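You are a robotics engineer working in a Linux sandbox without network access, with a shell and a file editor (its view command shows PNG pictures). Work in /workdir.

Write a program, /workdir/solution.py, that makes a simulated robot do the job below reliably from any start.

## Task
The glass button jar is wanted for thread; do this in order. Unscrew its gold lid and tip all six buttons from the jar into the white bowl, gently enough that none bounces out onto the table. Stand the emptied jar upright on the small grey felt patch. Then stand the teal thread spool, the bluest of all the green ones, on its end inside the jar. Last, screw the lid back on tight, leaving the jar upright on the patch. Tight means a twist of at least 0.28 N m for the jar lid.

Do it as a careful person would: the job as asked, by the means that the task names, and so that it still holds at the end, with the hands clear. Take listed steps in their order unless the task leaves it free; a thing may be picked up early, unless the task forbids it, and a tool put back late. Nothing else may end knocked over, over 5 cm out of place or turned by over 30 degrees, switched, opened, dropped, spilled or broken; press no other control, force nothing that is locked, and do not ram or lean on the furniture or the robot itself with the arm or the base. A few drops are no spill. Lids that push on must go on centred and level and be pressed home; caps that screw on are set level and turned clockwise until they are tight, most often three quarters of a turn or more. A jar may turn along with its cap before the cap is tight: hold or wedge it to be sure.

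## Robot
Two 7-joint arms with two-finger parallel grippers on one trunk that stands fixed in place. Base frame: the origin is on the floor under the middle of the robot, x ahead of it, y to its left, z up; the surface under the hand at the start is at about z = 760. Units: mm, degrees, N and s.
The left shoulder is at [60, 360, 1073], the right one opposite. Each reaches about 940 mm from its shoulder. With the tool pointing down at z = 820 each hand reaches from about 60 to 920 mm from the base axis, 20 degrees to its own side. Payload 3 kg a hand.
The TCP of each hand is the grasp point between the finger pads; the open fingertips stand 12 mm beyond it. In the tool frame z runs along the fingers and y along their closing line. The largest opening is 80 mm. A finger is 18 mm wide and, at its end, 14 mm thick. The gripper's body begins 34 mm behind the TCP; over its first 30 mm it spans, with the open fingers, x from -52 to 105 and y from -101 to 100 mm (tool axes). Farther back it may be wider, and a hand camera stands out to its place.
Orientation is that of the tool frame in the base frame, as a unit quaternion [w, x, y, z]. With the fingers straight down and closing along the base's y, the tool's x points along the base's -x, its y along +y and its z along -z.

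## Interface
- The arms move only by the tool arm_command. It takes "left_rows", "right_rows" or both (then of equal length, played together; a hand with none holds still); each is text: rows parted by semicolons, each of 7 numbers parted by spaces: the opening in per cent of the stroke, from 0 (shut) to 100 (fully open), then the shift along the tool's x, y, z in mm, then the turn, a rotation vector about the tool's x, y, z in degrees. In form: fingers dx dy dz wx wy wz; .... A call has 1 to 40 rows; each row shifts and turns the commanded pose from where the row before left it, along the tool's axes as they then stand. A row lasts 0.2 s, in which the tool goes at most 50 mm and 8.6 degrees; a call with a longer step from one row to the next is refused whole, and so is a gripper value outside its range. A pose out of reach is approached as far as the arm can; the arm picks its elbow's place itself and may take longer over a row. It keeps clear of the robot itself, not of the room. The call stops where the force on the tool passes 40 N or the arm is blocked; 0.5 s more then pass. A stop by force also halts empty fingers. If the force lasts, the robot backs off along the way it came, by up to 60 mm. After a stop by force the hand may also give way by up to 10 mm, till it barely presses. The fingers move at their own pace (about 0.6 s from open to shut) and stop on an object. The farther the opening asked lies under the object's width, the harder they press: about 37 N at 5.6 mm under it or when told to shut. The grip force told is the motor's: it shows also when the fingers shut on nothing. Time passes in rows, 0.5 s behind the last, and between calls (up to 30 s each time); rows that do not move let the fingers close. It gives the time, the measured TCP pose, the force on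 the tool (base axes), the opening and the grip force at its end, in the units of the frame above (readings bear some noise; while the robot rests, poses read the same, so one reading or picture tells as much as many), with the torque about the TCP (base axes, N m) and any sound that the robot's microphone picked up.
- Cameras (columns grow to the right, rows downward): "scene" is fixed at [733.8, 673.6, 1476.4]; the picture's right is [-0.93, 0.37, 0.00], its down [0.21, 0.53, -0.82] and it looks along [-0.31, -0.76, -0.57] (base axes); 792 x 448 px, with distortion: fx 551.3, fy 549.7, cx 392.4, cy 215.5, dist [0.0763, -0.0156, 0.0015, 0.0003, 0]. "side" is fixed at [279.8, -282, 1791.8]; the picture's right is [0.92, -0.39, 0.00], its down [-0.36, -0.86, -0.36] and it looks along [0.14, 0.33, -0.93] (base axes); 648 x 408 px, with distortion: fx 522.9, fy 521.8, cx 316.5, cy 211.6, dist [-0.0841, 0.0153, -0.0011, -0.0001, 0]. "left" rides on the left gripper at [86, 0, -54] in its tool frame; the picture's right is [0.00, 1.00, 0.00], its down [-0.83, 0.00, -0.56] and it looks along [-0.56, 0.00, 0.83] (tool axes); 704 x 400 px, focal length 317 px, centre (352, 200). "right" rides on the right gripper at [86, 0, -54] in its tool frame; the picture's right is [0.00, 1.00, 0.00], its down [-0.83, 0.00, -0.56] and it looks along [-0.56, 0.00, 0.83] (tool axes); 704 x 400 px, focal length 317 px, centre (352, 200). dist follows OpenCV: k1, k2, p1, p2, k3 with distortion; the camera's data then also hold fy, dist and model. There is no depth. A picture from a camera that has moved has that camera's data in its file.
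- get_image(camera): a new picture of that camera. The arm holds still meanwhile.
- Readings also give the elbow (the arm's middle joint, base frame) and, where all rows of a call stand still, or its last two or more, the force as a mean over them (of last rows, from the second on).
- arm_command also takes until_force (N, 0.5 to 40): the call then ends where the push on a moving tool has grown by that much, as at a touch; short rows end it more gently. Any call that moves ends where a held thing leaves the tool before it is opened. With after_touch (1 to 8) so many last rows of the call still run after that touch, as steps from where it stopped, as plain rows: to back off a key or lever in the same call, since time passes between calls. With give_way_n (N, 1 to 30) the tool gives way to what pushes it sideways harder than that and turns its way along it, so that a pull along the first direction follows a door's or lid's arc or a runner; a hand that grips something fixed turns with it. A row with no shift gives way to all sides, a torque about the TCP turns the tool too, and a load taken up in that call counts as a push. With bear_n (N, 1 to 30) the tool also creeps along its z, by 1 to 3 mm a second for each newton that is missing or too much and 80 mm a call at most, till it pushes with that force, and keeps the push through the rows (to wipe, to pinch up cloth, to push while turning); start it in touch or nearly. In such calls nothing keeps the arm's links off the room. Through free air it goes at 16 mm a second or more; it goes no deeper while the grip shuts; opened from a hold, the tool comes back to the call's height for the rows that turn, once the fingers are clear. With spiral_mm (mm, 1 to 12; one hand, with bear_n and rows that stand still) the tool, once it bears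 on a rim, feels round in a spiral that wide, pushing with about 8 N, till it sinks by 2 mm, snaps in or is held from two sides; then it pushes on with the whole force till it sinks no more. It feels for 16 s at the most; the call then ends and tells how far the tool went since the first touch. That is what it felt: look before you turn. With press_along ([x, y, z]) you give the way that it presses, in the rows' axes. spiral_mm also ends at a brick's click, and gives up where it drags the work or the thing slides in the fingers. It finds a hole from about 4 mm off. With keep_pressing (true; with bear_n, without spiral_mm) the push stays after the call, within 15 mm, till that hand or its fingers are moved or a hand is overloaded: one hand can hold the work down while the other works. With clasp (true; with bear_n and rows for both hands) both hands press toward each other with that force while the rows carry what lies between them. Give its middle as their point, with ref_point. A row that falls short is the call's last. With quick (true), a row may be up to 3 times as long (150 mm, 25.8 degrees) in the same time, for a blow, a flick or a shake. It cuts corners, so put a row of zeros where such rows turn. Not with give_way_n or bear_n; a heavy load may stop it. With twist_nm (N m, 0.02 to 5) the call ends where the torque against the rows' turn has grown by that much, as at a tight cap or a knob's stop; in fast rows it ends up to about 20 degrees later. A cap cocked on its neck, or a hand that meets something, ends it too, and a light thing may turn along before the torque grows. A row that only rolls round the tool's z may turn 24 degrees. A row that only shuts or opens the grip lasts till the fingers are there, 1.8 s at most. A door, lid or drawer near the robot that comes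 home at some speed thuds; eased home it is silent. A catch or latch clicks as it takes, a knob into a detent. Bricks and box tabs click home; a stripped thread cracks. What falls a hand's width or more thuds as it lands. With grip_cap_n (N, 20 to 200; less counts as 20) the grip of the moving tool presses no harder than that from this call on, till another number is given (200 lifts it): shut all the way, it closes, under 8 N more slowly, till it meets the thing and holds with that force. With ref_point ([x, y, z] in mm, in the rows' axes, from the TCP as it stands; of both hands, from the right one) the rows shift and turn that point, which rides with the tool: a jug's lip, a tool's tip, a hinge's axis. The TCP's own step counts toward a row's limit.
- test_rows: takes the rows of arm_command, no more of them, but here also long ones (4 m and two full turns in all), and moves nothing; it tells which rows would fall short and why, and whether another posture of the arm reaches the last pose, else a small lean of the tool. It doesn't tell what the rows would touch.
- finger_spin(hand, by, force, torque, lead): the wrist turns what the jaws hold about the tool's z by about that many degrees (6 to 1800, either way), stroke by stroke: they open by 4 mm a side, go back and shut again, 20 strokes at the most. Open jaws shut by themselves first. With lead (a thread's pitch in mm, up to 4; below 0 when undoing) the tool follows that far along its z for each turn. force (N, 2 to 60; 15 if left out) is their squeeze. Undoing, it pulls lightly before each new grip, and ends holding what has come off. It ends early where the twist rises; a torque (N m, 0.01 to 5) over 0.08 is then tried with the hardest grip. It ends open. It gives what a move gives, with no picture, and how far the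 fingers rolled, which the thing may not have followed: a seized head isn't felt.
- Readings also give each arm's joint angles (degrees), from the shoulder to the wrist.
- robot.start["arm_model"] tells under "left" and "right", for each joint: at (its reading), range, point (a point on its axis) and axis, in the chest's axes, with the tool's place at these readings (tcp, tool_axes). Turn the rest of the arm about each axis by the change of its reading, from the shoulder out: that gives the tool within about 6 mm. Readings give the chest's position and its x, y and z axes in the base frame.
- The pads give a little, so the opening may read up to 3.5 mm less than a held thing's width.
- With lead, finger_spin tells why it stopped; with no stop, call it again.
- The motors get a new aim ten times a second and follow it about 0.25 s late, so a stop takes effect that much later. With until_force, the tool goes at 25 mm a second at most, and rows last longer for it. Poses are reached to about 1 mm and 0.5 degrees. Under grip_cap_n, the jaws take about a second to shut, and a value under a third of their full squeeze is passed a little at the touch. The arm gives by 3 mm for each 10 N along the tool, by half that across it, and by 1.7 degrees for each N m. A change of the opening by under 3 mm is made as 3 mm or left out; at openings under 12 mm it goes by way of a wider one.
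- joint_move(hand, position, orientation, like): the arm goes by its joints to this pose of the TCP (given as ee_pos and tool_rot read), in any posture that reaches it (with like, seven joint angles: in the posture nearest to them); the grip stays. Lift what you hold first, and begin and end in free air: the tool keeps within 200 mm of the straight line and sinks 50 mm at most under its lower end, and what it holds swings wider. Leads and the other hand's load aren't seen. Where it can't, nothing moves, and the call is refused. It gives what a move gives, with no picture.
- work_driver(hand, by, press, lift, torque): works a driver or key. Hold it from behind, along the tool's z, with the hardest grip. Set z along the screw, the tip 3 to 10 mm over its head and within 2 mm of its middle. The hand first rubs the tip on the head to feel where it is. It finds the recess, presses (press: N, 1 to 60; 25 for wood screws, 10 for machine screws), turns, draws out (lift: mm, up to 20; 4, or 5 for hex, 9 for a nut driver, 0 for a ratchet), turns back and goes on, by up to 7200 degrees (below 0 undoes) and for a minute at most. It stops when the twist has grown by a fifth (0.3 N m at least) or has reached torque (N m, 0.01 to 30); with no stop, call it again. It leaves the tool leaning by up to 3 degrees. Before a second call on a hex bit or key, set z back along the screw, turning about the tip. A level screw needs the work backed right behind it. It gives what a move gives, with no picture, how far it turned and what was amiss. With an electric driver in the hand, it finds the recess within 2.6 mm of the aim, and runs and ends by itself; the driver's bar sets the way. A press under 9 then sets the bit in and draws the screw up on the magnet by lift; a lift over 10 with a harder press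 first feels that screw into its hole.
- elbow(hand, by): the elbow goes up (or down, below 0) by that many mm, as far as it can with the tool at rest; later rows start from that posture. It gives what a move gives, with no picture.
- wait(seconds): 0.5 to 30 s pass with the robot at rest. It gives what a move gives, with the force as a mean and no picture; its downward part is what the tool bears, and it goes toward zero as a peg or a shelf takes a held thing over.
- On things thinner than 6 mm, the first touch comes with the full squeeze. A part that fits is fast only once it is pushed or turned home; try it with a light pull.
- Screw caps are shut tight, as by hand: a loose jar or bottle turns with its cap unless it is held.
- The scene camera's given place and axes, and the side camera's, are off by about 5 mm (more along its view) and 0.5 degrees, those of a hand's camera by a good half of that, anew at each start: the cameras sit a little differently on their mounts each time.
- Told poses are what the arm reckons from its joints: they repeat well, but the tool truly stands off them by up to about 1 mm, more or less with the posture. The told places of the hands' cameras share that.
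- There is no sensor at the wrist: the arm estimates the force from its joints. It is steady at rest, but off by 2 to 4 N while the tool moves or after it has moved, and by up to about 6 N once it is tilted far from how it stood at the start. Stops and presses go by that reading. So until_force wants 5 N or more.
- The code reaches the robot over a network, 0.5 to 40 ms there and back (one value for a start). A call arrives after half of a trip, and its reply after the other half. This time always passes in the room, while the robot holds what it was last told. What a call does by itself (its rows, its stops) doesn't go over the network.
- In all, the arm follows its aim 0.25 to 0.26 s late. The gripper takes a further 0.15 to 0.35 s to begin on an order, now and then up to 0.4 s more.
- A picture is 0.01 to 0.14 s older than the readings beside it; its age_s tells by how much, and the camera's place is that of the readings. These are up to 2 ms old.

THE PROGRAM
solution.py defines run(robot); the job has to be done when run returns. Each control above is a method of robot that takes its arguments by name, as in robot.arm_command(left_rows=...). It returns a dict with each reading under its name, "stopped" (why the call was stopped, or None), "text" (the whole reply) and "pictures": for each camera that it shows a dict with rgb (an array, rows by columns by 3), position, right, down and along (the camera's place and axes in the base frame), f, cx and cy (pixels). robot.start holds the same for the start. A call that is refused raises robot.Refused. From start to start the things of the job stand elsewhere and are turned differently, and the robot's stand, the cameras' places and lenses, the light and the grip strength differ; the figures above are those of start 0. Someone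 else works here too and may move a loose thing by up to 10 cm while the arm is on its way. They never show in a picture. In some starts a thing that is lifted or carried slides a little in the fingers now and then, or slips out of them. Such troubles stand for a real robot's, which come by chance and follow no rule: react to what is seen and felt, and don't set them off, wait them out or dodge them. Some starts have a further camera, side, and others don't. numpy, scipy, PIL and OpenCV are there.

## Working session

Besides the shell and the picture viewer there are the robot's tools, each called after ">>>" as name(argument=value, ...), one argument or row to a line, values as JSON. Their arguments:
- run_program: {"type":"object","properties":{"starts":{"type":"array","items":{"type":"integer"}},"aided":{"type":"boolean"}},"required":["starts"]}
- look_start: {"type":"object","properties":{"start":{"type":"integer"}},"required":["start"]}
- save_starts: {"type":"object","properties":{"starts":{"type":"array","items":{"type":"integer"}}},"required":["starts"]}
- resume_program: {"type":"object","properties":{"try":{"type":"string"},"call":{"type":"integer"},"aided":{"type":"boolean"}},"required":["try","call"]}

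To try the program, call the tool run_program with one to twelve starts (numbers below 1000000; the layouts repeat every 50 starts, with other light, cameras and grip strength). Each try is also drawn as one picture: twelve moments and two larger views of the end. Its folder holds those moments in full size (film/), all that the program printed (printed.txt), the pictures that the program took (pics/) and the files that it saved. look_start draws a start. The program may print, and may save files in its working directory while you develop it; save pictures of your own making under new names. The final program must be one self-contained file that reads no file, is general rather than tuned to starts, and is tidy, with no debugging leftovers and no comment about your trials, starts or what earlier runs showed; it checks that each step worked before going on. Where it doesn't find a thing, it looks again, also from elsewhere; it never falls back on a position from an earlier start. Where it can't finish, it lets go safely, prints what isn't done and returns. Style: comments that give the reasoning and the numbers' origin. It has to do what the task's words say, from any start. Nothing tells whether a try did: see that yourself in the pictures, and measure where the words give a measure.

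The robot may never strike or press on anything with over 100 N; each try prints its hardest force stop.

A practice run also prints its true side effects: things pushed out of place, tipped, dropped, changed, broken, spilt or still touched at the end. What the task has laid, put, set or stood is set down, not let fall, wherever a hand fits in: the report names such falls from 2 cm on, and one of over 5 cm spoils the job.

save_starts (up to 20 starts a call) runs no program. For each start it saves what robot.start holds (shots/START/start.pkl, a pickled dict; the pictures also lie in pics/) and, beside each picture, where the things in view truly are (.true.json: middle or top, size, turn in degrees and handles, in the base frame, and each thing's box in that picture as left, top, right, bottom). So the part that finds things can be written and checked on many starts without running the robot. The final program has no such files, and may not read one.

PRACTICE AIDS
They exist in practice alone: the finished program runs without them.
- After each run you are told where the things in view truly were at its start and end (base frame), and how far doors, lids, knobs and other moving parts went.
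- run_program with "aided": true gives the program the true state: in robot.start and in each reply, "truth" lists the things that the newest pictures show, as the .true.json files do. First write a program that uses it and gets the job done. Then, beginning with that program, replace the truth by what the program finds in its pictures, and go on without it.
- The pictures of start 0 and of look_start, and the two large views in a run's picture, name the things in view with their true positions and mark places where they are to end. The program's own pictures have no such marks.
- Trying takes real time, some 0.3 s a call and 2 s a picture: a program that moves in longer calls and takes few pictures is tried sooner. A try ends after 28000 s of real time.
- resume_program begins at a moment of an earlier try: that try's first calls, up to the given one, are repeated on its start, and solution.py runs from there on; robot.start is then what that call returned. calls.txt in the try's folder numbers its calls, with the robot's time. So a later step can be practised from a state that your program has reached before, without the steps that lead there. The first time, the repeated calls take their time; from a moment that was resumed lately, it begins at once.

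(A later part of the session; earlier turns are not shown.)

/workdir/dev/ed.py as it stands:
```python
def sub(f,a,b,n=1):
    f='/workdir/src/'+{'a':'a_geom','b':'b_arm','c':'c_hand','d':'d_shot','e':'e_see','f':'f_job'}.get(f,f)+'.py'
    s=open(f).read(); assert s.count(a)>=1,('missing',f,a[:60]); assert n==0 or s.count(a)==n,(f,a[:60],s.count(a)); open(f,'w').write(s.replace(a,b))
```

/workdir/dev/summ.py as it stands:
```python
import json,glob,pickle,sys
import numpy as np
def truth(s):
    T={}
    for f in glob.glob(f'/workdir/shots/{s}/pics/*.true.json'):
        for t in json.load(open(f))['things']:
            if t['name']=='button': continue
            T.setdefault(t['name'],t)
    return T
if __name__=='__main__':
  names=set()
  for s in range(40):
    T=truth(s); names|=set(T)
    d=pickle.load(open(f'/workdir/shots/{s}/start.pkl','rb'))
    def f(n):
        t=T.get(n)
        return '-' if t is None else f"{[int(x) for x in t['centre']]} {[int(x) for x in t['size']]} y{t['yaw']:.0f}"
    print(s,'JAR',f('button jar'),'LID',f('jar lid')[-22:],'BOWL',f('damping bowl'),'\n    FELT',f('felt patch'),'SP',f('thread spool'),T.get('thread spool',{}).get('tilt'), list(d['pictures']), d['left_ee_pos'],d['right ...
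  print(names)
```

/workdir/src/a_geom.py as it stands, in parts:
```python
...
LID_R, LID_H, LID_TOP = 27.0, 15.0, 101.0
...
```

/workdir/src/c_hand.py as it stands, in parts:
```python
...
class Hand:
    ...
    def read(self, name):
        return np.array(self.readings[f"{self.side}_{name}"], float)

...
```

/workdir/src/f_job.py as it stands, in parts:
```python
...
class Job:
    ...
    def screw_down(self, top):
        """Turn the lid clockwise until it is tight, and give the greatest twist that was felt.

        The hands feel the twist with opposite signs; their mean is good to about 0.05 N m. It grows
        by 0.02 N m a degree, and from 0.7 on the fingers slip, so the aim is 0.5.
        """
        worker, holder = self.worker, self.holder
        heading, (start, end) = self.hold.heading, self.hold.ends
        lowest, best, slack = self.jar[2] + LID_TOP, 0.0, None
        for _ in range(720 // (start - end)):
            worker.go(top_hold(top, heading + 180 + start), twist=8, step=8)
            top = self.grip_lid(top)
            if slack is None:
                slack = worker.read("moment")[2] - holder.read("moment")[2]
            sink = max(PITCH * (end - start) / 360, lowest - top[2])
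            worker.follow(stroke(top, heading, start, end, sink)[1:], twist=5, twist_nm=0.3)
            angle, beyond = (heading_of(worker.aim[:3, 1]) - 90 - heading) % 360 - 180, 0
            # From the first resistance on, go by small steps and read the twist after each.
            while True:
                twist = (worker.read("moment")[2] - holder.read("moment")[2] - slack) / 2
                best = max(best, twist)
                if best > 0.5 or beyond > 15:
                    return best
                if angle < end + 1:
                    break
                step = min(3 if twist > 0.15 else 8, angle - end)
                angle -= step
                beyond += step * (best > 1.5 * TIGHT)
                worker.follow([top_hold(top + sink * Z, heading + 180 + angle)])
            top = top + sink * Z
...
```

>>> resume_program(
  try="040_start62",
  call=237,
  aided=true,
)

```text
start 62: the program ran to its end; ended at 558 s after 144 calls; force stops 0; side effects: none; picture: runs/046_start62/film.png
truly, at the start (base frame, mm): button jar middle [512.0, 75.0, 809.0], turned 0.0 degrees; damping bowl middle [312.0, -317.0, 786.0], turned 104.0 degrees; button middle [526.0, 75.0, 766.0], turned 0.0 degrees; button middle [519.0, 87.0, 769.0], turned 120.0 degrees; button middle [498.0, 75.0, 769.0], turned 160.0 degrees; button middle [519.0, 63.0, 769.0], turned -160.0 degrees; felt patch middle [419.0, 407.0, 761.0], turned -139.0 degrees; thread spool middle [758.0, 89.0, 778.0], turned 31.0 degrees; snap press lever middle [762.0, -260.0, 1070.0], turned to -0.0 degrees (shut 0.0, open 32.0); handwheel middle [705.0, 531.0, 975.0], turned to -0.0 degrees (shut 0.0, open 360.0); bobbin winder shaft middle [695.0, 590.0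, 1039.0], turned to 0.0 degrees (shut 0.0, open 360.0); press ram middle [822.0, -260.0, 922.0], slid to -0.0 (shut 0.0, open 39.0); stitch length dial middle [644.0, 601.0, 978.0], turned to -20.0 degrees (shut -60.0, open 60.0); lint roller middle [619.0, 346.0, 785.0], turned 1.0 degrees; lint roller drum middle [678.0, 347.0, 785.0], turned to 0.0 degrees (shut 0.0, open 360.0); forest green thread spool middle [596.0, 245.0, 775.0], turned 33.0 degrees
truly, at the end (base frame, mm): button jar middle [418.0, 411.0, 812.0], turned 95.0 degrees; damping bowl middle [312.0, -317.0, 786.0], turned 104.0 degrees; button middle [308.0, -324.0, 774.0], turned -103.0 degrees; button middle [301.0, -305.0, 769.0], turned 87.0 degrees; button middle [325.0, -307.0, 769.0], turned 11.0 degrees; button middle [310.0, -337.0, 775.0], turned -15.0 degrees; button middle [303.0, -332.0, 769.0], turned 51.0 degrees; button middle [324.0, -325.0, 771.0], turned 41.0 degrees; felt patch middle [419.0, 409.0, 761.0], turned -139.0 degrees; thread spool middle [417.0, 408.0, 795.0], turned -116.0 degrees; jar lid middle [418.0, 411.0, 857.0], turned 85.0 degrees; stitch pattern dial middle [644.0, 601.0, 895.0], turned to -60.0 degrees (shut -60.0, open 60.0); handwheel middle [705.0, 531.0, 975.0], turned to -0.0 degrees (shut 0.0, open 360.0)
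truly, parts that move: snap press lever turns from 0 (shut) to 32 (open) degrees: -0 at the start, -0 to -0 on the way, -0 at the end; handwheel turns from 0 (shut) to 360 (open) degrees: -0 at the start, -0 to -0 on the way, -0 at the end; bobbin winder shaft turns from 0 (shut) to 360 (open) degrees: 0 at the start, 0 to 0 on the way, 0 at the end; press ram slides from 0 (shut) to 39 (open) mm: -0 at the start, -0 to -0 on the way, -0 at the end; stitch length dial turns from -60 (shut) to 60 (open) degrees: -20 at the start, -20 to -20 on the way, -20 at the end; lint roller drum turns from 0 (shut) to 360 (open) degrees: 0 at the start, 0 to 0 on the way, 0 at the end; stitch pattern dial turns from -60 (shut) to 60 (open) degrees: -60 at the start, -60 to -60 on the way, -60 at the end; power switch slides from 0 (shut) to 22 (open) mm: 0 at the start, 0 to 0 on the way, 0 at the end
wait 0.5 mean 0.27 0.12 sd 0.005 0.005 | wait 2.0 mean 0.28 0.13 sd 0.004 0.007 | 
wait 0.5 mean 0.10 -0.06 sd 0.005 0.016 | wait 2.0 mean 0.11 -0.05 sd 0.000 0.011 | 
wait 0.5 mean 0.23 0.06 sd 0.000 0.007 | wait 2.0 mean 0.23 0.07 sd 0.008 0.007 | 
wait 0.5 mean 0.07 0.09 sd 0.006 0.005 | wait 2.0 mean 0.07 0.10 sd 0.005 0.011 | 
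0.81 -0.75 | 0.8 -0.74 | 0.8 -0.72 | 0.8 -0.72 | 0.78 -0.71 | The lid is tightened to about 0.61 N m.
Done.
```

```bash
cd /workdir; cat > /tmp/e.py <<'EOF'
exec(open('dev/ed.py').read())
sub('f','''        The hands feel the twist with opposite signs; their mean is good to about 0.05 N m. It grows
        by 0.02 N m a degree, and from 0.7 on the fingers slip, so the aim is 0.5.
''','''        The hands feel the twist with opposite signs; their mean is good to about 0.1 N m. It grows
        by 0.02 N m a degree, and from 0.7 on the fingers slip, so the aim is 0.6.
''')
sub('f','''        lowest, best, slack = self.jar[2] + LID_TOP, 0.0, None
''','''        lowest, best, unloaded = self.jar[2] + LID_TOP, 0.0, []

        def reading():
            return (worker.read("moment")[2] - holder.read("moment")[2]) / 2

''')
sub('f','''            if slack is None:
                slack = worker.read("moment")[2] - holder.read("moment")[2]
''','''            unloaded.append(reading())
''')
sub('f','''(worker.read("moment")[2] - holder.read("moment")[2] - slack) / 2''','''reading() - np.median(unloaded)''')
sub('f','''                if best > 0.5 or beyond > 15:''','''                if best > 0.6 or beyond > 14:''')
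EOF
python3 /tmp/e.py; ./mk d; for n in 3 12 25 31 38; do python3 dev/fake.py $n 2>&1 | tail -1; done
```

```text
2255 solution.py
3: t 18 cpu 0 calls 30 felt [ 379. -217.] tilt 0 fall 0 turn 0 | ne 119, in run /   File "<string>", line 2119, in run /   File "<string>", line 2104, in persist /   File "<string>", line 2095, in attempt /   File "<string>", line 74, in g /   File "<string>", line 1177, in survey /   File "<string>", line 909, in teal_among_greens / ValueError: not enough values to unpack (expected 3, got 2)
12: t 18 cpu 0 calls 30 felt [ 312. -148.] tilt 0 fall 0 turn 0 | ne 119, in run /   File "<string>", line 2119, in run /   File "<string>", line 2104, in persist /   File "<string>", line 2095, in attempt /   File "<string>", line 74, in g /   File "<string>", line 1177, in survey /   File "<string>", line 909, in teal_among_greens / ValueError: not enough values to unpack (expected 3, got 2)
25: t 17 cpu 0 calls 30 felt [-293.  -94.] tilt 0 fall 0 turn 0 | ne 119, in run /   File "<string>", line 2119, in run /   File "<string>", line 2104, in persist /   File "<string>", line 2095, in attempt /   File "<string>", line 74, in g /   File "<string>", line 1177, in survey /   File "<string>", line 909, in teal_among_greens / ValueError: not enough values to unpack (expected 3, got 2)
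31: t 18 cpu 0 calls 30 felt [ 334. -305.] tilt 0 fall 0 turn 0 | ne 119, in run /   File "<string>", line 2119, in run /   File "<string>", line 2104, in persist /   File "<string>", line 2095, in attempt /   File "<string>", line 74, in g /   File "<string>", line 1177, in survey /   File "<string>", line 909, in teal_among_greens / ValueError: not enough values to unpack (expected 3, got 2)
38: t 17 cpu 0 calls 30 felt [ 89. 183.] tilt 0 fall 0 turn 0 | ne 119, in run /   File "<string>", line 2119, in run /   File "<string>", line 2104, in persist /   File "<string>", line 2095, in attempt /   File "<string>", line 74, in g /   File "<string>", line 1177, in survey /   File "<string>", line 909, in teal_among_greens / ValueError: not enough values to unpack (expected 3, got 2)
```

```bash
cd /workdir; grep -n "bluest_green\|find_spool\|tealness\|buttons_in\|moment" dev/fake.py
```

```text
30:            r.update({s+'_ee_pos':a.T[:3,3].round(1).tolist(),s+'_tool_rot':np.roll(Rotation.from_matrix(a.T[:3,:3]).as_quat(),1).tolist(),s+'_opening':a.open,s+'_joint angles':np.degrees(a.q).tolist(),s+'_force':[0,0,0],s+'_moment':[0,0,(1 if a.hold=='lid' else -1)*np.clip((-St['turn']+25)/25,0,1)*(St['on'] and any(x.hold=='lid' for x in A.values()) and St.get('off',False))]})
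96:    G.update(table_tint=lambda p:np.ones(3,np.float32),goldness=lambda s:None,tealness=lambda s:None,fit_outline=fit,obstacles_round=obstacles,
101:      find_spool=lambda shot,near,reach:seen(shot,'spool',near,reach),
102:      bluest_green=lambda shot,near,reach:(O['spool'][:3,3].copy(),.7*(seen(shot,'spool',near,reach) is not None)),
104:      buttons_in=lambda *a:0)
```

```bash
cd /workdir; sed -i "s/tealness=lambda s:None/tealness=lambda s,d:None,open_side_up=lambda *a:False/; s/find_spool=lambda shot,near,reach:/find_spool=lambda shot,near,reach,d:/; s/,.7\*(seen(shot,'spool',near,reach) is not None))/,.7*(seen(shot,'spool',near,reach) is not None),.4)/" dev/fake.py; for n in 3 12 25 31 38; do python3 dev/fake.py $n 2>&1 | tail -1 | cut -c1-250; done
```

```text
3: t 469 cpu 6 calls 341 felt [-0. -0.] tilt 150 fall 56 turn 8 | Done.
12: t 433 cpu 5 calls 312 felt [-0. -0.] tilt 150 fall 56 turn 8 | Done.
25: t 472 cpu 6 calls 343 felt [ 0. -0.] tilt 150 fall 57 turn 8 | Done.
31: t 574 cpu 9 calls 411 felt [-0.  0.] tilt 150 fall 56 turn 8 | Done.
38: t 409 cpu 6 calls 305 felt [-0.  0.] tilt 150 fall 57 turn 8 | Done.
```

>>> run_program(
  starts=[71,72,73,76,77,78,79,83,86,87,50,55],
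  aided=true,
)

```text
start 71: the program ran to its end; ended at 470 s after 326 calls; force stops 0; side effects: none; picture: runs/047_start71/film.png
truly, at the start (base frame, mm): button jar middle [313.0, 31.0, 809.0], turned 43.0 degrees; damping bowl middle [373.0, -102.0, 786.0], turned 14.0 degrees; button middle [323.0, 40.0, 766.0], turned 43.0 degrees; button middle [310.0, 44.0, 769.0], turned 163.0 degrees; button middle [303.0, 22.0, 769.0], turned -157.0 degrees; felt patch middle [328.0, 460.0, 761.0], turned 114.0 degrees; thread spool middle [758.0, 139.0, 778.0], turned 31.0 degrees; snap press lever middle [762.0, -210.0, 1070.0], turned to -0.0 degrees (shut 0.0, open 32.0); press ram middle [822.0, -210.0, 922.0], slid to -0.0 (shut 0.0, open 39.0); moss green thread spool middle [568.0, 278.0, 775.0], turned 34.0 degrees; forest green thread spool middle [596.0, 295.0, 775.0], turned 33.0 degrees; lint roller middle [619.0, 396.0, 785.0], turned 1.0 degrees; jar lid middle [313.0, 31.0, 854.0], turned 43.0 degrees; forest green thread spool middle [601.0, 194.0, 775.0], turned 33.0 degrees; handwheel middle [705.0, 581.0, 975.0], turned to -0.0 degrees (shut 0.0, open 360.0); forest green thread spool middle [628.0, 208.0, 775.0], turned 33.0 degrees
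truly, at the end (base frame, mm): button jar middle [331.0, 456.0, 812.0], turned 157.0 degrees; damping bowl middle [373.0, -102.0, 786.0], turned 14.0 degrees; button middle [365.0, -90.0, 769.0], turned 9.0 degrees; button middle [358.0, -114.0, 772.0], turned 151.0 degrees; button middle [392.0, -99.0, 772.0], turned -166.0 degrees; button middle [387.0, -97.0, 769.0], turned 166.0 degrees; button middle [370.0, -114.0, 769.0], turned -176.0 degrees; button middle [369.0, -92.0, 772.0], turned 112.0 degrees; felt patch middle [330.0, 462.0, 761.0], turned 114.0 degrees; thread spool middle [331.0, 455.0, 795.0], turned -105.0 degrees; jar lid middle [331.0, 456.0, 857.0], turned -168.0 degrees; stitch length dial middle [644.0, 651.0, 978.0], turned to -20.0 degrees (shut -60.0, open 60.0); bobbin winder shaft middle [695.0, 640.0, 1039.0], turned to 0.0 degrees (shut 0.0, open 360.0); bobbin winder lever middle [687.0, 692.0, 1043.0], slid to 0.0 (shut 0.0, open 20.0); handwheel middle [705.0, 581.0, 975.0], turned to -0.0 degrees (shut 0.0, open 360.0)
truly, parts that move: snap press lever turns from 0 (shut) to 32 (open) degrees: -0 at the start, -0 to -0 on the way, -0 at the end; press ram slides from 0 (shut) to 39 (open) mm: -0 at the start, -0 to -0 on the way, -0 at the end; handwheel turns from 0 (shut) to 360 (open) degrees: -0 at the start, -0 to -0 on the way, -0 at the end; bobbin winder shaft turns from 0 (shut) to 360 (open) degrees: 0 at the start, 0 to 0 on the way, 0 at the end; stitch length dial turns from -60 (shut) to 60 (open) degrees: -20 at the start, -20 to -20 on the way, -20 at the end; stitch pattern dial turns from -60 (shut) to 60 (open) degrees: -60 at the start, -60 to -60 on the way, -60 at the end; power switch slides from 0 (shut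) to 22 (open) mm: 0 at the start, 0 to 0 on the way, 0 at the end; bobbin winder lever slides from 0 (shut) to 20 (open) mm: 0 at the start, 0 to 0 on the way, 0 at the end
The lid is tightened to about 0.78 N m.
Done.

start 72: the program ran to its end; ended at 540 s after 397 calls; force stops 0; side effects: none; picture: runs/047_start72/film.png
truly, at the start (base frame, mm): button jar middle [306.0, 187.0, 809.0], turned 6.0 degrees; damping bowl middle [492.0, -317.0, 786.0], turned 75.0 degrees; button middle [300.0, 174.0, 766.0], turned 86.0 degrees; felt patch middle [499.0, 272.0, 761.0], turned -151.0 degrees; thread spool middle [808.0, 139.0, 778.0], turned 31.0 degrees; snap press lever middle [812.0, -210.0, 1070.0], turned to -0.0 degrees (shut 0.0, open 32.0); stitch length dial middle [694.0, 651.0, 978.0], turned to -20.0 degrees (shut -60.0, open 60.0); bobbin winder shaft middle [745.0, 640.0, 1039.0], turned to 0.0 degrees (shut 0.0, open 360.0); handwheel middle [755.0, 581.0, 975.0], turned to -0.0 degrees (shut 0.0, open 360.0); bobbin winder lever middle [737.0, 692.0, 1043.0], slid to 0.0 (shut 0.0, open 20.0); tailors chalk middle [602.0, -269.0, 763.0], turned -70.0 degrees; leaf green thread spool middle [690.0, 69.0, 777.0], turned 33.0 degrees; press ram middle [872.0, -210.0, 922.0], slid to -0.0 (shut 0.0, open 39.0); snap fastener middle [741.0, -143.0, 766.0], turned -90.0 degrees; snap fastener middle [748.0, -101.0, 766.0], turned -90.0 degrees; lint roller middle [669.0, 396.0, 785.0], turned 1.0 degrees
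truly, at the end (base frame, mm): button jar middle [499.0, 272.0, 812.0], turned -6.0 degrees; damping bowl middle [492.0, -317.0, 786.0], turned 75.0 degrees; button middle [474.0, -324.0, 772.0], turned 109.0 degrees; button middle [504.0, -311.0, 771.0], turned -76.0 degrees; button middle [486.0, -332.0, 769.0], turned 58.0 degrees; button middle [485.0, -299.0, 772.0], turned -167.0 degrees; button middle [507.0, -327.0, 769.0], turned 71.0 degrees; button middle [475.0, -308.0, 772.0], turned -94.0 degrees; felt patch middle [497.0, 272.0, 761.0], turned -151.0 degrees; thread spool middle [499.0, 272.0, 795.0], turned -79.0 degrees; jar lid middle [499.0, 272.0, 857.0], turned -165.0 degrees
truly, parts that move: snap press lever turns from 0 (shut) to 32 (open) degrees: -0 at the start, -0 to -0 on the way, -0 at the end; stitch length dial turns from -60 (shut) to 60 (open) degrees: -20 at the start, -20 to -20 on the way, -20 at the end; bobbin winder shaft turns from 0 (shut) to 360 (open) degrees: 0 at the start, 0 to 0 on the way, 0 at the end; handwheel turns from 0 (shut) to 360 (open) degrees: -0 at the start, -0 to -0 on the way, -0 at the end; bobbin winder lever slides from 0 (shut) to 20 (open) mm: 0 at the start, 0 to 0 on the way, 0 at the end; press ram slides from 0 (shut) to 39 (open) mm: -0 at the start, -0 to -0 on the way, -0 at the end; lint roller drum turns from 0 (shut) to 360 (open) degrees: 0 at the start, 0 to 0 on the way, 0 at the end; stitch pattern dial turns from -60 (shut) to 60 (open) degrees: -60 at the start, -60 to -60 on the way, -60 at the end
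While standing the spool in the jar: the left hand was stopped: stopped in row 6 (left hand): the held thing left the tool; the commanded pose is now the measured one
While standing the spool in the jar: the left hand was stopped: stopped in row 6 (left hand): the held thing left the tool; the commanded pose is now the measured one
While standing the spool in the jar: the left hand was stopped: stopped in row 6 (left hand): the held thing left the tool; the commanded pose is now the measured one
The lid is tightened to about 0.73 N m.
Done.

start 73: the program ran to its end; ended at 461 s after 342 calls; force stops 0; side effects: none; picture: runs/047_start73/film.png
truly, at the start (base frame, mm): button jar middle [539.0, -38.0, 809.0], turned 82.0 degrees; damping bowl middle [305.0, -301.0, 786.0], turned -179.0 degrees; button middle [541.0, -24.0, 766.0], turned 82.0 degrees; button middle [526.0, -43.0, 766.0], turned 122.0 degrees; button middle [550.0, -47.0, 766.0], turned 162.0 degrees; button middle [528.0, -30.0, 769.0], turned -158.0 degrees; button middle [537.0, -52.0, 769.0], turned -118.0 degrees; button middle [552.0, -33.0, 769.0], turned -78.0 degrees; felt patch middle [354.0, 53.0, 761.0], turned 52.0 degrees; thread spool middle [758.0, 139.0, 778.0], turned 31.0 degrees; snap press lever middle [762.0, -210.0, 1070.0], turned to -0.0 degrees (shut 0.0, open 32.0); jar lid middle [539.0, -38.0, 854.0], turned 82.0 degrees; press ram middle [822.0, -210.0, 922.0], slid to -0.0 (shut 0.0, open 39.0); forest green thread spool middle [601.0, 194.0, 775.0], turned 33.0 degrees; tailors chalk middle [552.0, -269.0, 763.0], turned -70.0 degrees; moss green thread spool middle [568.0, 278.0, 775.0], turned 34.0 degrees
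truly, at the end (base frame, mm): button jar middle [353.0, 51.0, 812.0], turned 126.0 degrees; damping bowl middle [305.0, -301.0, 786.0], turned -179.0 degrees; button middle [308.0, -282.0, 773.0], turned -52.0 degrees; button middle [297.0, -295.0, 771.0], turned 45.0 degrees; button middle [322.0, -299.0, 769.0], turned -24.0 degrees; button middle [310.0, -317.0, 771.0], turned -107.0 degrees; button middle [318.0, -286.0, 772.0], turned 79.0 degrees; button middle [296.0, -312.0, 769.0], turned -25.0 degrees; felt patch middle [355.0, 54.0, 761.0], turned 52.0 degrees; thread spool middle [351.0, 54.0, 795.0], turned 119.0 degrees; stitch length dial middle [644.0, 651.0, 978.0], turned to -20.0 degrees (shut -60.0, open 60.0); bobbin winder shaft middle [695.0, 640.0, 1039.0], turned to 0.0 degrees (shut 0.0, open 360.0); handwheel middle [705.0, 581.0, 975.0], turned to -0.0 degrees (shut 0.0, open 360.0)
truly, parts that move: snap press lever turns from 0 (shut) to 32 (open) degrees: -0 at the start, -0 to -0 on the way, -0 at the end; press ram slides from 0 (shut) to 39 (open) mm: -0 at the start, -0 to -0 on the way, -0 at the end; handwheel turns from 0 (shut) to 360 (open) degrees: -0 at the start, -0 to -0 on the way, -0 at the end; stitch length dial turns from -60 (shut) to 60 (open) degrees: -20 at the start, -20 to -20 on the way, -20 at the end; bobbin winder shaft turns from 0 (shut) to 360 (open) degrees: 0 at the start, 0 to 0 on the way, 0 at the end; lint roller drum turns from 0 (shut) to 360 (open) degrees: 0 at the start, 0 to 0 on the way, 0 at the end; stitch pattern dial turns from -60 (shut) to 60 (open) degrees: -60 at the start, -60 to -60 on the way, -60 at the end
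While standing the spool in the jar: the right arm cannot get there
The lid is tightened to about 0.77 N m.
Done.

start 76: the program ran to its end; ended at 438 s after 306 calls; force stops 0; side effects: none; picture: runs/047_start76/film.png
truly, at the start (base frame, mm): button jar middle [531.0, 84.0, 809.0], turned 157.0 degrees; damping bowl middle [418.0, -197.0, 786.0], turned -122.0 degrees; button middle [518.0, 89.0, 766.0], turned 157.0 degrees; button middle [533.0, 70.0, 766.0], turned -163.0 degrees; button middle [542.0, 92.0, 766.0], turned -123.0 degrees; button middle [520.0, 76.0, 769.0], turned -83.0 degrees; button middle [544.0, 79.0, 769.0], turned -43.0 degrees; button middle [529.0, 98.0, 769.0], turned -3.0 degrees; felt patch middle [403.0, 350.0, 761.0], turned 170.0 degrees; thread spool middle [808.0, 139.0, 778.0], turned 31.0 degrees; snap press lever middle [812.0, -210.0, 1070.0], turned to -0.0 degrees (shut 0.0, open 32.0); jar lid middle [531.0, 84.0, 854.0], turned 157.0 degrees; handwheel middle [755.0, 581.0, 975.0], turned to -0.0 degrees (shut 0.0, open 360.0); bobbin winder shaft middle [745.0, 640.0, 1039.0], turned to 0.0 degrees (shut 0.0, open 360.0); stitch length dial middle [694.0, 651.0, 978.0], turned to -20.0 degrees (shut -60.0, open 60.0); moss green thread spool middle [618.0, 278.0, 775.0], turned 34.0 degrees
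truly, at the end (base frame, mm): button jar middle [408.0, 346.0, 812.0], turned 167.0 degrees; damping bowl middle [418.0, -197.0, 786.0], turned -122.0 degrees; button middle [438.0, -200.0, 774.0], turned -153.0 degrees; button middle [417.0, -189.0, 769.0], turned -94.0 degrees; button middle [437.0, -168.0, 778.0], turned 146.0 degrees; button middle [429.0, -181.0, 771.0], turned -160.0 degrees; button middle [436.0, -202.0, 769.0], turned -96.0 degrees; button middle [442.0, -195.0, 777.0], turned -134.0 degrees; felt patch middle [401.0, 351.0, 761.0], turned 171.0 degrees; thread spool middle [407.0, 346.0, 795.0], turned -167.0 degrees; jar lid middle [408.0, 346.0, 857.0], turned 28.0 degrees
truly, parts that move: snap press lever turns from 0 (shut) to 32 (open) degrees: -0 at the start, -0 to -0 on the way, -0 at the end; handwheel turns from 0 (shut) to 360 (open) degrees: -0 at the start, -0 to -0 on the way, -0 at the end; bobbin winder shaft turns from 0 (shut) to 360 (open) degrees: 0 at the start, 0 to 0 on the way, 0 at the end; stitch length dial turns from -60 (shut) to 60 (open) degrees: -20 at the start, -20 to -20 on the way, -20 at the end; press ram slides from 0 (shut) to 39 (open) mm: -0 at the start, -0 to -0 on the way, -0 at the end; stitch pattern dial turns from -60 (shut) to 60 (open) degrees: -60 at the start, -60 to -60 on the way, -60 at the end; power switch slides from 0 (shut) to 22 (open) mm: 0 at the start, 0 to 0 on the way, 0 at the end
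The lid is tightened to about 0.61 N m.
Done.

start 77: the program ran to its end; ended at 450 s after 318 calls; force stops 0; side effects: none; picture: runs/047_start77/film.png
truly, at the start (base frame, mm): button jar middle [489.0, 27.0, 809.0], turned -142.0 degrees; damping bowl middle [340.0, -347.0, 786.0], turned 149.0 degrees; button middle [478.0, 18.0, 766.0], turned -142.0 degrees; button middle [502.0, 22.0, 766.0], turned -102.0 degrees; button middle [487.0, 41.0, 766.0], turned -62.0 degrees; button middle [491.0, 13.0, 769.0], turned -22.0 degrees; button middle [500.0, 35.0, 769.0], turned 18.0 degrees; button middle [476.0, 32.0, 769.0], turned 58.0 degrees; felt patch middle [326.0, 133.0, 761.0], turned 19.0 degrees; thread spool middle [758.0, 89.0, 778.0], turned 31.0 degrees; snap press lever middle [762.0, -260.0, 1070.0], turned to -0.0 degrees (shut 0.0, open 32.0); press ram middle [822.0, -260.0, 922.0], slid to -0.0 (shut 0.0, open 39.0); handwheel middle [705.0, 531.0, 975.0], turned to -0.0 degrees (shut 0.0, open 360.0); jar lid middle [489.0, 27.0, 854.0], turned -142.0 degrees; sticky tape roll middle [692.0, -333.0, 805.0], turned -8.0 degrees; bobbin winder shaft middle [695.0, 590.0, 1039.0], turned to 0.0 degrees (shut 0.0, open 360.0)
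truly, at the end (base frame, mm): button jar middle [325.0, 135.0, 812.0], turned 13.0 degrees; damping bowl middle [340.0, -347.0, 786.0], turned 149.0 degrees; button middle [327.0, -358.0, 769.0], turned -158.0 degrees; button middle [322.0, -356.0, 773.0], turned 104.0 degrees; button middle [339.0, -329.0, 772.0], turned 41.0 degrees; button middle [328.0, -333.0, 769.0], turned 123.0 degrees; button middle [341.0, -345.0, 775.0], turned 6.0 degrees; button middle [351.0, -357.0, 769.0], turned -106.0 degrees; felt patch middle [327.0, 136.0, 761.0], turned 19.0 degrees; thread spool middle [323.0, 139.0, 795.0], turned 154.0 degrees; stitch length dial middle [644.0, 601.0, 978.0], turned to -20.0 degrees (shut -60.0, open 60.0); bobbin winder shaft middle [695.0, 590.0, 1039.0], turned to 0.0 degrees (shut 0.0, open 360.0); bobbin winder lever middle [687.0, 642.0, 1043.0], slid to 0.0 (shut 0.0, open 20.0); stitch pattern dial middle [644.0, 601.0, 895.0], turned to -60.0 degrees (shut -60.0, open 60.0); handwheel middle [705.0, 531.0, 975.0], turned to -0.0 degrees (shut 0.0, open 360.0)
truly, parts that move: snap press lever turns from 0 (shut) to 32 (open) degrees: -0 at the start, -0 to -0 on the way, -0 at the end; press ram slides from 0 (shut) to 39 (open) mm: -0 at the start, -0 to -0 on the way, -0 at the end; handwheel turns from 0 (shut) to 360 (open) degrees: -0 at the start, -0 to -0 on the way, -0 at the end; bobbin winder shaft turns from 0 (shut) to 360 (open) degrees: 0 at the start, 0 to 0 on the way, 0 at the end; stitch length dial turns from -60 (shut) to 60 (open) degrees: -20 at the start, -20 to -20 on the way, -20 at the end; bobbin winder lever slides from 0 (shut) to 20 (open) mm: 0 at the start, 0 to 0 on the way, 0 at the end; stitch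 pattern dial turns from -60 (shut) to 60 (open) degrees: -60 at the start, -60 to -60 on the way, -60 at the end; lint roller drum turns from 0 (shut) to 360 (open) degrees: 0 at the start, 0 to 0 on the way, 0 at the end
The lid is tightened to about 0.60 N m.
Done.

start 78: the program ran to its end; ended at 443 s after 321 calls; force stops 0; side effects: none; picture: runs/047_start78/film.png
truly, at the start (base frame, mm): button jar middle [559.0, -152.0, 809.0], turned 107.0 degrees; damping bowl middle [392.0, -94.0, 786.0], turned -55.0 degrees; button middle [555.0, -139.0, 766.0], turned 107.0 degrees; button middle [550.0, -162.0, 766.0], turned 147.0 degrees; button middle [572.0, -155.0, 766.0], turned -173.0 degrees; button middle [546.0, -149.0, 769.0], turned -133.0 degrees; button middle [563.0, -165.0, 769.0], turned -93.0 degrees; button middle [568.0, -142.0, 769.0], turned -53.0 degrees; felt patch middle [454.0, 141.0, 761.0], turned -156.0 degrees; thread spool middle [758.0, 89.0, 778.0], turned 31.0 degrees; snap press lever middle [762.0, -260.0, 1070.0], turned to -0.0 degrees (shut 0.0, open 32.0); taped forest green thread spool middle [654.0, 176.0, 776.0], turned 33.0 degrees; taped jade green thread spool middle [680.0, 192.0, 775.0], turned 33.0 degrees; forest green thread spool middle [628.0, 158.0, 775.0], turned 33.0 degrees; forest green thread spool middle [601.0, 144.0, 775.0], turned 33.0 degrees; taped leaf green thread spool middle [697.0, 120.0, 777.0], turned 34.0 degrees
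truly, at the end (base frame, mm): button jar middle [454.0, 141.0, 812.0], turned 165.0 degrees; damping bowl middle [392.0, -94.0, 786.0], turned -55.0 degrees; button middle [389.0, -95.0, 773.0], turned 152.0 degrees; button middle [411.0, -90.0, 772.0], turned -147.0 degrees; button middle [380.0, -77.0, 771.0], turned -117.0 degrees; button middle [409.0, -104.0, 773.0], turned 27.0 degrees; button middle [401.0, -84.0, 769.0], turned -129.0 degrees; button middle [378.0, -104.0, 769.0], turned 150.0 degrees; felt patch middle [454.0, 140.0, 761.0], turned -156.0 degrees; thread spool middle [453.0, 142.0, 795.0], turned 152.0 degrees
truly, parts that move: snap press lever turns from 0 (shut) to 32 (open) degrees: -0 at the start, -0 to -0 on the way, -0 at the end; press ram slides from 0 (shut) to 39 (open) mm: -0 at the start, -0 to -0 on the way, -0 at the end; stitch length dial turns from -60 (shut) to 60 (open) degrees: -20 at the start, -20 to -20 on the way, -20 at the end; handwheel turns from 0 (shut) to 360 (open) degrees: -0 at the start, -0 to -0 on the way, -0 at the end; bobbin winder shaft turns from 0 (shut) to 360 (open) degrees: 0 at the start, 0 to 0 on the way, 0 at the end; stitch pattern dial turns from -60 (shut) to 60 (open) degrees: -60 at the start, -60 to -60 on the way, -60 at the end; power switch slides from 0 (shut) to 22 (open) mm: 0 at the start, 0 to 0 on the way, 0 at the end; lint roller drum turns from 0 (shut) to 360 (open) degrees: 0 at the start, 0 to 0 on the way, 0 at the end
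The lid is tightened to about 0.50 N m.
Done.

start 79: the program ran to its end; ended at 450 s after 318 calls; force stops 0; side effects: none; picture: runs/047_start79/film.png
truly, at the start (base frame, mm): button jar middle [555.0, -187.0, 809.0], turned 169.0 degrees; damping bowl middle [484.0, 15.0, 786.0], turned 119.0 degrees; button middle [541.0, -184.0, 766.0], turned 169.0 degrees; button middle [559.0, -200.0, 766.0], turned -151.0 degrees; button middle [564.0, -177.0, 766.0], turned -111.0 degrees; button middle [546.0, -198.0, 769.0], turned -71.0 degrees; button middle [569.0, -190.0, 769.0], turned -31.0 degrees; button middle [550.0, -174.0, 769.0], turned 9.0 degrees; felt patch middle [447.0, 200.0, 761.0], turned 47.0 degrees; thread spool middle [758.0, 89.0, 778.0], turned 31.0 degrees; snap press lever middle [762.0, -260.0, 1070.0], turned to -0.0 degrees (shut 0.0, open 32.0); jar lid middle [555.0, -187.0, 854.0], turned 169.0 degrees; forest green thread spool middle [601.0, 144.0, 775.0], turned 33.0 degrees; moss green thread spool middle [568.0, 228.0, 775.0], turned 34.0 degrees; forest green thread spool middle [628.0, 158.0, 775.0], turned 33.0 degrees; taped bottle green thread spool middle [609.0, 66.0, 777.0], turned 34.0 degrees
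truly, at the end (base frame, mm): button jar middle [446.0, 204.0, 812.0], turned -87.0 degrees; damping bowl middle [485.0, 9.0, 786.0], turned 111.0 degrees; button middle [478.0, 23.0, 776.0], turned -173.0 degrees; button middle [479.0, 21.0, 769.0], turned -83.0 degrees; button middle [490.0, 3.0, 771.0], turned 36.0 degrees; button middle [511.0, -3.0, 773.0], turned 46.0 degrees; felt patch middle [448.0, 202.0, 761.0], turned 47.0 degrees; thread spool middle [446.0, 207.0, 795.0], turned 155.0 degrees; stitch length dial middle [644.0, 601.0, 978.0], turned to -20.0 degrees (shut -60.0, open 60.0); bobbin winder shaft middle [695.0, 590.0, 1039.0], turned to 0.0 degrees (shut 0.0, open 360.0); bobbin winder lever middle [687.0, 642.0, 1043.0], slid to 0.0 (shut 0.0, open 20.0); jar lid middle [446.0, 204.0, 857.0], turned 124.0 degrees; stitch pattern dial middle [644.0, 601.0, 895.0], turned to -60.0 degrees (shut -60.0, open 60.0); handwheel middle [705.0, 531.0, 975.0], turned to -0.0 degrees (shut 0.0, open 360.0)
truly, parts that move: snap press lever turns from 0 (shut) to 32 (open) degrees: -0 at the start, -0 to -0 on the way, -0 at the end; press ram slides from 0 (shut) to 39 (open) mm: -0 at the start, -0 to -0 on the way, -0 at the end; stitch length dial turns from -60 (shut) to 60 (open) degrees: -20 at the start, -20 to -20 on the way, -20 at the end; handwheel turns from 0 (shut) to 360 (open) degrees: -0 at the start, -0 to -0 on the way, -0 at the end; bobbin winder shaft turns from 0 (shut) to 360 (open) degrees: 0 at the start, 0 to 0 on the way, 0 at the end; lint roller drum turns from 0 (shut) to 360 (open) degrees: 0 at the start, 0 to 0 on the way, 0 at the end; bobbin winder lever slides from 0 (shut) to 20 (open) mm: 0 at the start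, 0 to 0 on the way, 0 at the end; stitch pattern dial turns from -60 (shut) to 60 (open) degrees: -60 at the start, -60 to -60 on the way, -60 at the end
The lid is tightened to about 0.81 N m.
Done.

start 83: the program ran to its end; ended at 502 s after 364 calls; force stops 0; side effects: none; picture: runs/047_start83/film.png
truly, at the start (base frame, mm): button jar middle [417.0, 5.0, 809.0], turned -5.0 degrees; damping bowl middle [325.0, -238.0, 786.0], turned -80.0 degrees; button middle [403.0, 6.0, 769.0], turned 155.0 degrees; felt patch middle [308.0, 248.0, 761.0], turned 77.0 degrees; thread spool middle [708.0, 139.0, 778.0], turned 31.0 degrees; snap press lever middle [712.0, -210.0, 1070.0], turned to -0.0 degrees (shut 0.0, open 32.0); jar lid middle [417.0, 5.0, 854.0], turned -5.0 degrees; press ram middle [772.0, -210.0, 922.0], slid to -0.0 (shut 0.0, open 39.0); moss green thread spool middle [518.0, 278.0, 775.0], turned 34.0 degrees; forest green thread spool middle [546.0, 295.0, 775.0], turned 33.0 degrees; handwheel middle [655.0, 581.0, 975.0], turned to -0.0 degrees (shut 0.0, open 360.0); forest green thread spool middle [578.0, 208.0, 775.0], turned 33.0 degrees; forest green thread spool middle [551.0, 194.0, 775.0], turned 33.0 degrees; taped forest green thread spool middle [604.0, 226.0, 776.0], turned 33.0 degrees; lint roller middle [569.0, 396.0, 785.0], turned 1.0 degrees; taped jade green thread spool middle [630.0, 242.0, 775.0], turned 33.0 degrees
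truly, at the end (base frame, mm): button jar middle [306.0, 247.0, 812.0], turned 109.0 degrees; damping bowl middle [325.0, -238.0, 786.0], turned -80.0 degrees; button middle [333.0, -247.0, 775.0], turned -52.0 degrees; button middle [321.0, -231.0, 769.0], turned -133.0 degrees; button middle [325.0, -254.0, 769.0], turned 27.0 degrees; button middle [309.0, -238.0, 772.0], turned -1.0 degrees; button middle [333.0, -231.0, 772.0], turned -41.0 degrees; button middle [344.0, -239.0, 769.0], turned 137.0 degrees; felt patch middle [309.0, 246.0, 761.0], turned 77.0 degrees; thread spool middle [311.0, 256.0, 795.0], turned 154.0 degrees; stitch length dial middle [594.0, 651.0, 978.0], turned to -20.0 degrees (shut -60.0, open 60.0); jar lid middle [306.0, 247.0, 857.0], turned 171.0 degrees; bobbin winder shaft middle [645.0, 640.0, 1039.0], turned to 0.0 degrees (shut 0.0, open 360.0); bobbin winder lever middle [637.0, 692.0, 1043.0], slid to 0.0 (shut 0.0, open 20.0); handwheel middle [655.0, 581.0, 975.0], turned to -0.0 degrees (shut 0.0, open 360.0); stitch pattern dial middle [594.0, 651.0, 895.0], turned to -60.0 degrees (shut -60.0, open 60.0)
truly, parts that move: snap press lever turns from 0 (shut) to 32 (open) degrees: -0 at the start, -0 to -0 on the way, -0 at the end; press ram slides from 0 (shut) to 39 (open) mm: -0 at the start, -0 to -0 on the way, -0 at the end; handwheel turns from 0 (shut) to 360 (open) degrees: -0 at the start, -0 to -0 on the way, -0 at the end; lint roller drum turns from 0 (shut) to 360 (open) degrees: 0 at the start, 0 to 0 on the way, 0 at the end; stitch length dial turns from -60 (shut) to 60 (open) degrees: -20 at the start, -20 to -20 on the way, -20 at the end; bobbin winder shaft turns from 0 (shut) to 360 (open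) degrees: 0 at the start, 0 to 0 on the way, 0 at the end; bobbin winder lever slides from 0 (shut) to 20 (open) mm: 0 at the start, 0 to 0 on the way, 0 at the end; stitch pattern dial turns from -60 (shut) to 60 (open) degrees: -60 at the start, -60 to -60 on the way, -60 at the end
The lid is tightened to about 0.70 N m.
Done.

start 86: the program ran to its end; ended at 460 s after 318 calls; force stops 0; side effects: none; picture: runs/047_start86/film.png
truly, at the start (base frame, mm): button jar middle [290.0, 12.0, 809.0], turned 143.0 degrees; damping bowl middle [425.0, -96.0, 786.0], turned 16.0 degrees; button middle [279.0, 20.0, 766.0], turned 143.0 degrees; button middle [288.0, -2.0, 766.0], turned -177.0 degrees; button middle [277.0, 7.0, 769.0], turned -97.0 degrees; button middle [301.0, 4.0, 769.0], turned -57.0 degrees; button middle [292.0, 26.0, 769.0], turned -17.0 degrees; felt patch middle [357.0, 421.0, 761.0], turned 150.0 degrees; thread spool middle [758.0, 139.0, 778.0], turned 31.0 degrees; snap press lever middle [762.0, -210.0, 1070.0], turned to -0.0 degrees (shut 0.0, open 32.0); press ram middle [822.0, -210.0, 922.0], slid to -0.0 (shut 0.0, open 39.0); handwheel middle [705.0, 581.0, 975.0], turned to -0.0 degrees (shut 0.0, open 360.0); bobbin winder shaft middle [695.0, 640.0, 1039.0], turned to 0.0 degrees (shut 0.0, open 360.0); sticky tape roll middle [692.0, -283.0, 805.0], turned -8.0 degrees; stitch length dial middle [644.0, 651.0, 978.0], turned to -20.0 degrees (shut -60.0, open 60.0); lint roller middle [619.0, 396.0, 785.0], turned 1.0 degrees
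truly, at the end (base frame, mm): button jar middle [350.0, 420.0, 812.0], turned -147.0 degrees; damping bowl middle [425.0, -96.0, 786.0], turned 16.0 degrees; button middle [409.0, -109.0, 771.0], turned 124.0 degrees; button middle [412.0, -87.0, 769.0], turned -173.0 degrees; button middle [408.0, -87.0, 772.0], turned -176.0 degrees; button middle [436.0, -86.0, 769.0], turned -31.0 degrees; button middle [431.0, -112.0, 769.0], turned -13.0 degrees; button middle [452.0, -110.0, 774.0], turned -154.0 degrees; felt patch middle [357.0, 422.0, 761.0], turned 150.0 degrees; thread spool middle [349.0, 419.0, 795.0], turned -147.0 degrees; jar lid middle [350.0, 420.0, 857.0], turned -57.0 degrees; stitch length dial middle [644.0, 651.0, 978.0], turned to -20.0 degrees (shut -60.0, open 60.0); bobbin winder shaft middle [695.0, 640.0, 1039.0], turned to 0.0 degrees (shut 0.0, open 360.0); bobbin winder lever middle [687.0, 692.0, 1043.0], slid to 0.0 (shut 0.0, open 20.0); handwheel middle [705.0, 581.0, 975.0], turned to -0.0 degrees (shut 0.0, open 360.0)
truly, parts that move: snap press lever turns from 0 (shut) to 32 (open) degrees: -0 at the start, -0 to -0 on the way, -0 at the end; press ram slides from 0 (shut) to 39 (open) mm: -0 at the start, -0 to -0 on the way, -0 at the end; handwheel turns from 0 (shut) to 360 (open) degrees: -0 at the start, -0 to -0 on the way, -0 at the end; bobbin winder shaft turns from 0 (shut) to 360 (open) degrees: 0 at the start, 0 to 0 on the way, 0 at the end; stitch length dial turns from -60 (shut) to 60 (open) degrees: -20 at the start, -20 to -20 on the way, -20 at the end; stitch pattern dial turns from -60 (shut) to 60 (open) degrees: -60 at the start, -60 to -60 on the way, -60 at the end; power switch slides from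 0 (shut) to 22 (open) mm: 0 at the start, 0 to 0 on the way, 0 at the end; bobbin winder lever slides from 0 (shut) to 20 (open) mm: 0 at the start, 0 to 0 on the way, 0 at the end
The lid is tightened to about 0.70 N m.
Done.

start 87: the program ran to its end; ended at 450 s after 327 calls; force stops 0; side effects: none; picture: runs/047_start87/film.png
truly, at the start (base frame, mm): button jar middle [395.0, 75.0, 809.0], turned -160.0 degrees; damping bowl middle [351.0, -234.0, 786.0], turned 111.0 degrees; button middle [406.0, 66.0, 766.0], turned -120.0 degrees; button middle [397.0, 89.0, 766.0], turned -80.0 degrees; button middle [393.0, 61.0, 769.0], turned -40.0 degrees; button middle [384.0, 84.0, 769.0], turned 40.0 degrees; felt patch middle [397.0, 208.0, 761.0], turned 45.0 degrees; thread spool middle [808.0, 89.0, 778.0], turned 31.0 degrees; snap press lever middle [812.0, -260.0, 1070.0], turned to -0.0 degrees (shut 0.0, open 32.0); press ram middle [872.0, -260.0, 922.0], slid to -0.0 (shut 0.0, open 39.0); sticky tape roll middle [742.0, -333.0, 805.0], turned -8.0 degrees; tailors chalk middle [602.0, -319.0, 763.0], turned -70.0 degrees; handwheel middle [755.0, 531.0, 975.0], turned to -0.0 degrees (shut 0.0, open 360.0); tape dispenser middle [720.0, -330.0, 787.0], turned -8.0 degrees; bobbin winder shaft middle [745.0, 590.0, 1039.0], turned to 0.0 degrees (shut 0.0, open 360.0); stitch length dial middle [694.0, 601.0, 978.0], turned to -20.0 degrees (shut -60.0, open 60.0)
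truly, at the end (base frame, mm): button jar middle [411.0, 199.0, 812.0], turned -66.0 degrees; damping bowl middle [351.0, -234.0, 786.0], turned 111.0 degrees; button middle [362.0, -246.0, 769.0], turned -132.0 degrees; button middle [351.0, -265.0, 774.0], turned -125.0 degrees; button middle [340.0, -247.0, 773.0], turned -151.0 degrees; button middle [335.0, -229.0, 769.0], turned 60.0 degrees; button middle [361.0, -223.0, 769.0], turned 79.0 degrees; button middle [339.0, -230.0, 772.0], turned -144.0 degrees; felt patch middle [398.0, 211.0, 761.0], turned 45.0 degrees; thread spool middle [408.0, 200.0, 795.0], turned 144.0 degrees; jar lid middle [411.0, 199.0, 857.0], turned 79.0 degrees
truly, parts that move: snap press lever turns from 0 (shut) to 32 (open) degrees: -0 at the start, -0 to -0 on the way, -0 at the end; press ram slides from 0 (shut) to 39 (open) mm: -0 at the start, -0 to -0 on the way, -0 at the end; handwheel turns from 0 (shut) to 360 (open) degrees: -0 at the start, -0 to -0 on the way, -0 at the end; bobbin winder shaft turns from 0 (shut) to 360 (open) degrees: 0 at the start, 0 to 0 on the way, 0 at the end; stitch length dial turns from -60 (shut) to 60 (open) degrees: -20 at the start, -20 to -20 on the way, -20 at the end; lint roller drum turns from 0 (shut) to 360 (open) degrees: 0 at the start, 0 to 0 on the way, 0 at the end
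The lid is tightened to about 0.89 N m.
Done.

start 50: the program ran to its end; ended at 1422 s after 1083 calls; force stops 0; side effects: tape roll tipped; tape roll was pushed out of place; damping bowl was pushed out of place; picture: runs/047_start50/film.png
truly, at the start (base frame, mm): button jar middle [430.0, 71.0, 809.0], turned -178.0 degrees; damping bowl middle [607.0, -220.0, 786.0], turned -13.0 degrees; button middle [436.0, 83.0, 766.0], turned -98.0 degrees; button middle [444.0, 71.0, 769.0], turned -18.0 degrees; button middle [423.0, 83.0, 769.0], turned 22.0 degrees; felt patch middle [375.0, 200.0, 761.0], turned -65.0 degrees; thread spool middle [858.0, 39.0, 778.0], turned 31.0 degrees; handwheel middle [805.0, 481.0, 975.0], turned to -0.0 degrees (shut 0.0, open 360.0); snap press lever middle [862.0, -310.0, 1070.0], turned to -0.0 degrees (shut 0.0, open 32.0); bobbin winder shaft middle [795.0, 540.0, 1039.0], turned to 0.0 degrees (shut 0.0, open 360.0); stitch length dial middle [744.0, 551.0, 978.0], turned to -20.0 degrees (shut -60.0, open 60.0); bobbin winder lever middle [787.0, 592.0, 1043.0], slid to 0.0 (shut 0.0, open 20.0); lint roller middle [719.0, 296.0, 785.0], turned 1.0 degrees; stitch pattern dial middle [744.0, 551.0, 895.0], turned to -60.0 degrees (shut -60.0, open 60.0); lint roller drum middle [778.0, 297.0, 785.0], turned to 0.0 degrees (shut 0.0, open 360.0); forest green thread spool middle [696.0, 195.0, 775.0], turned 33.0 degrees
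truly, at the end (base frame, mm): button jar middle [371.0, 202.0, 812.0], turned 164.0 degrees; damping bowl middle [697.0, -279.0, 786.0], turned 51.0 degrees; button middle [726.0, -283.0, 774.0], turned -4.0 degrees; button middle [695.0, -298.0, 773.0], turned -91.0 degrees; felt patch middle [372.0, 204.0, 761.0], turned -65.0 degrees; thread spool middle [595.0, 27.0, 788.0], turned -78.0 degrees
truly, parts that move: handwheel turns from 0 (shut) to 360 (open) degrees: -0 at the start, -0 to -0 on the way, -0 at the end; snap press lever turns from 0 (shut) to 32 (open) degrees: -0 at the start, -0 to -0 on the way, -0 at the end; bobbin winder shaft turns from 0 (shut) to 360 (open) degrees: 0 at the start, 0 to 0 on the way, 0 at the end; stitch length dial turns from -60 (shut) to 60 (open) degrees: -20 at the start, -20 to -20 on the way, -20 at the end; bobbin winder lever slides from 0 (shut) to 20 (open) mm: 0 at the start, 0 to 0 on the way, 0 at the end; stitch pattern dial turns from -60 (shut) to 60 (open) degrees: -60 at the start, -60 to -60 on the way, -60 at the end; lint roller drum turns from 0 (shut) to 360 (open) degrees: 0 at the start, 0 to 0 on the way, 0 at the end; press ram slides from 0 (shut) to 39 (open) mm: -0 at the start, -0 to -0 on the way, -0 at the end
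While standing the emptied jar on the felt: the jar is not on the felt
While standing the emptied jar on the felt: the jar is not on the felt
While standing the spool in the jar: the left hand was stopped: stopped in row 6 (left hand): the held thing left the tool; the commanded pose is now the measured one
While standing the spool in the jar: the jar is not on the felt
While standing the spool in the jar: the jar is not on the felt
While standing the spool in the jar: the jar is not on the felt
While standing the spool in the jar: the jar is not on the felt
While standing the spool in the jar: the jar is not on the felt
While standing the spool in the jar: the jar is not on the felt
While standing the spool in the jar: the jar is not on the felt
Not done: standing the spool in the jar, screwing the lid on, leaving the jar on the felt

start 55: the program ran to its end; ended at 474 s after 330 calls; force stops 0; side effects: none; picture: runs/047_start55/film.png
truly, at the start (base frame, mm): button jar middle [519.0, -11.0, 809.0], turned 168.0 degrees; damping bowl middle [385.0, -235.0, 786.0], turned 14.0 degrees; button middle [523.0, -24.0, 766.0], turned -152.0 degrees; button middle [510.0, -21.0, 769.0], turned -72.0 degrees; button middle [533.0, -14.0, 769.0], turned -32.0 degrees; button middle [515.0, 2.0, 769.0], turned 8.0 degrees; felt patch middle [338.0, 270.0, 761.0], turned 176.0 degrees; thread spool middle [758.0, 89.0, 778.0], turned 31.0 degrees; snap press lever middle [762.0, -260.0, 1070.0], turned to -0.0 degrees (shut 0.0, open 32.0); press ram middle [822.0, -260.0, 922.0], slid to -0.0 (shut 0.0, open 39.0); handwheel middle [705.0, 531.0, 975.0], turned to -0.0 degrees (shut 0.0, open 360.0); jar lid middle [519.0, -11.0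, 854.0], turned 168.0 degrees; moss green thread spool middle [568.0, 228.0, 775.0], turned 34.0 degrees; forest green thread spool middle [596.0, 245.0, 775.0], turned 33.0 degrees; lint roller middle [619.0, 346.0, 785.0], turned 1.0 degrees; bobbin winder shaft middle [695.0, 590.0, 1039.0], turned to 0.0 degrees (shut 0.0, open 360.0)
truly, at the end (base frame, mm): button jar middle [332.0, 274.0, 812.0], turned -166.0 degrees; damping bowl middle [385.0, -235.0, 786.0], turned 14.0 degrees; button middle [413.0, -231.0, 774.0], turned 113.0 degrees; button middle [395.0, -247.0, 772.0], turned -117.0 degrees; button middle [369.0, -239.0, 769.0], turned 22.0 degrees; button middle [375.0, -226.0, 771.0], turned 88.0 degrees; button middle [373.0, -248.0, 772.0], turned -163.0 degrees; felt patch middle [336.0, 272.0, 761.0], turned 177.0 degrees; thread spool middle [332.0, 274.0, 795.0], turned -165.0 degrees; jar lid middle [332.0, 274.0, 857.0], turned -17.0 degrees; stitch length dial middle [644.0, 601.0, 978.0], turned to -20.0 degrees (shut -60.0, open 60.0); bobbin winder shaft middle [695.0, 590.0, 1039.0], turned to 0.0 degrees (shut 0.0, open 360.0); handwheel middle [705.0, 531.0, 975.0], turned to -0.0 degrees (shut 0.0, open 360.0)
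truly, parts that move: snap press lever turns from 0 (shut) to 32 (open) degrees: -0 at the start, -0 to -0 on the way, -0 at the end; press ram slides from 0 (shut) to 39 (open) mm: -0 at the start, -0 to -0 on the way, -0 at the end; handwheel turns from 0 (shut) to 360 (open) degrees: -0 at the start, -0 to -0 on the way, -0 at the end; bobbin winder shaft turns from 0 (shut) to 360 (open) degrees: 0 at the start, 0 to 0 on the way, 0 at the end; stitch length dial turns from -60 (shut) to 60 (open) degrees: -20 at the start, -20 to -20 on the way, -20 at the end; lint roller drum turns from 0 (shut) to 360 (open) degrees: 0 at the start, 0 to 0 on the way, 0 at the end
The lid is tightened to about 0.61 N m.
Done.
```

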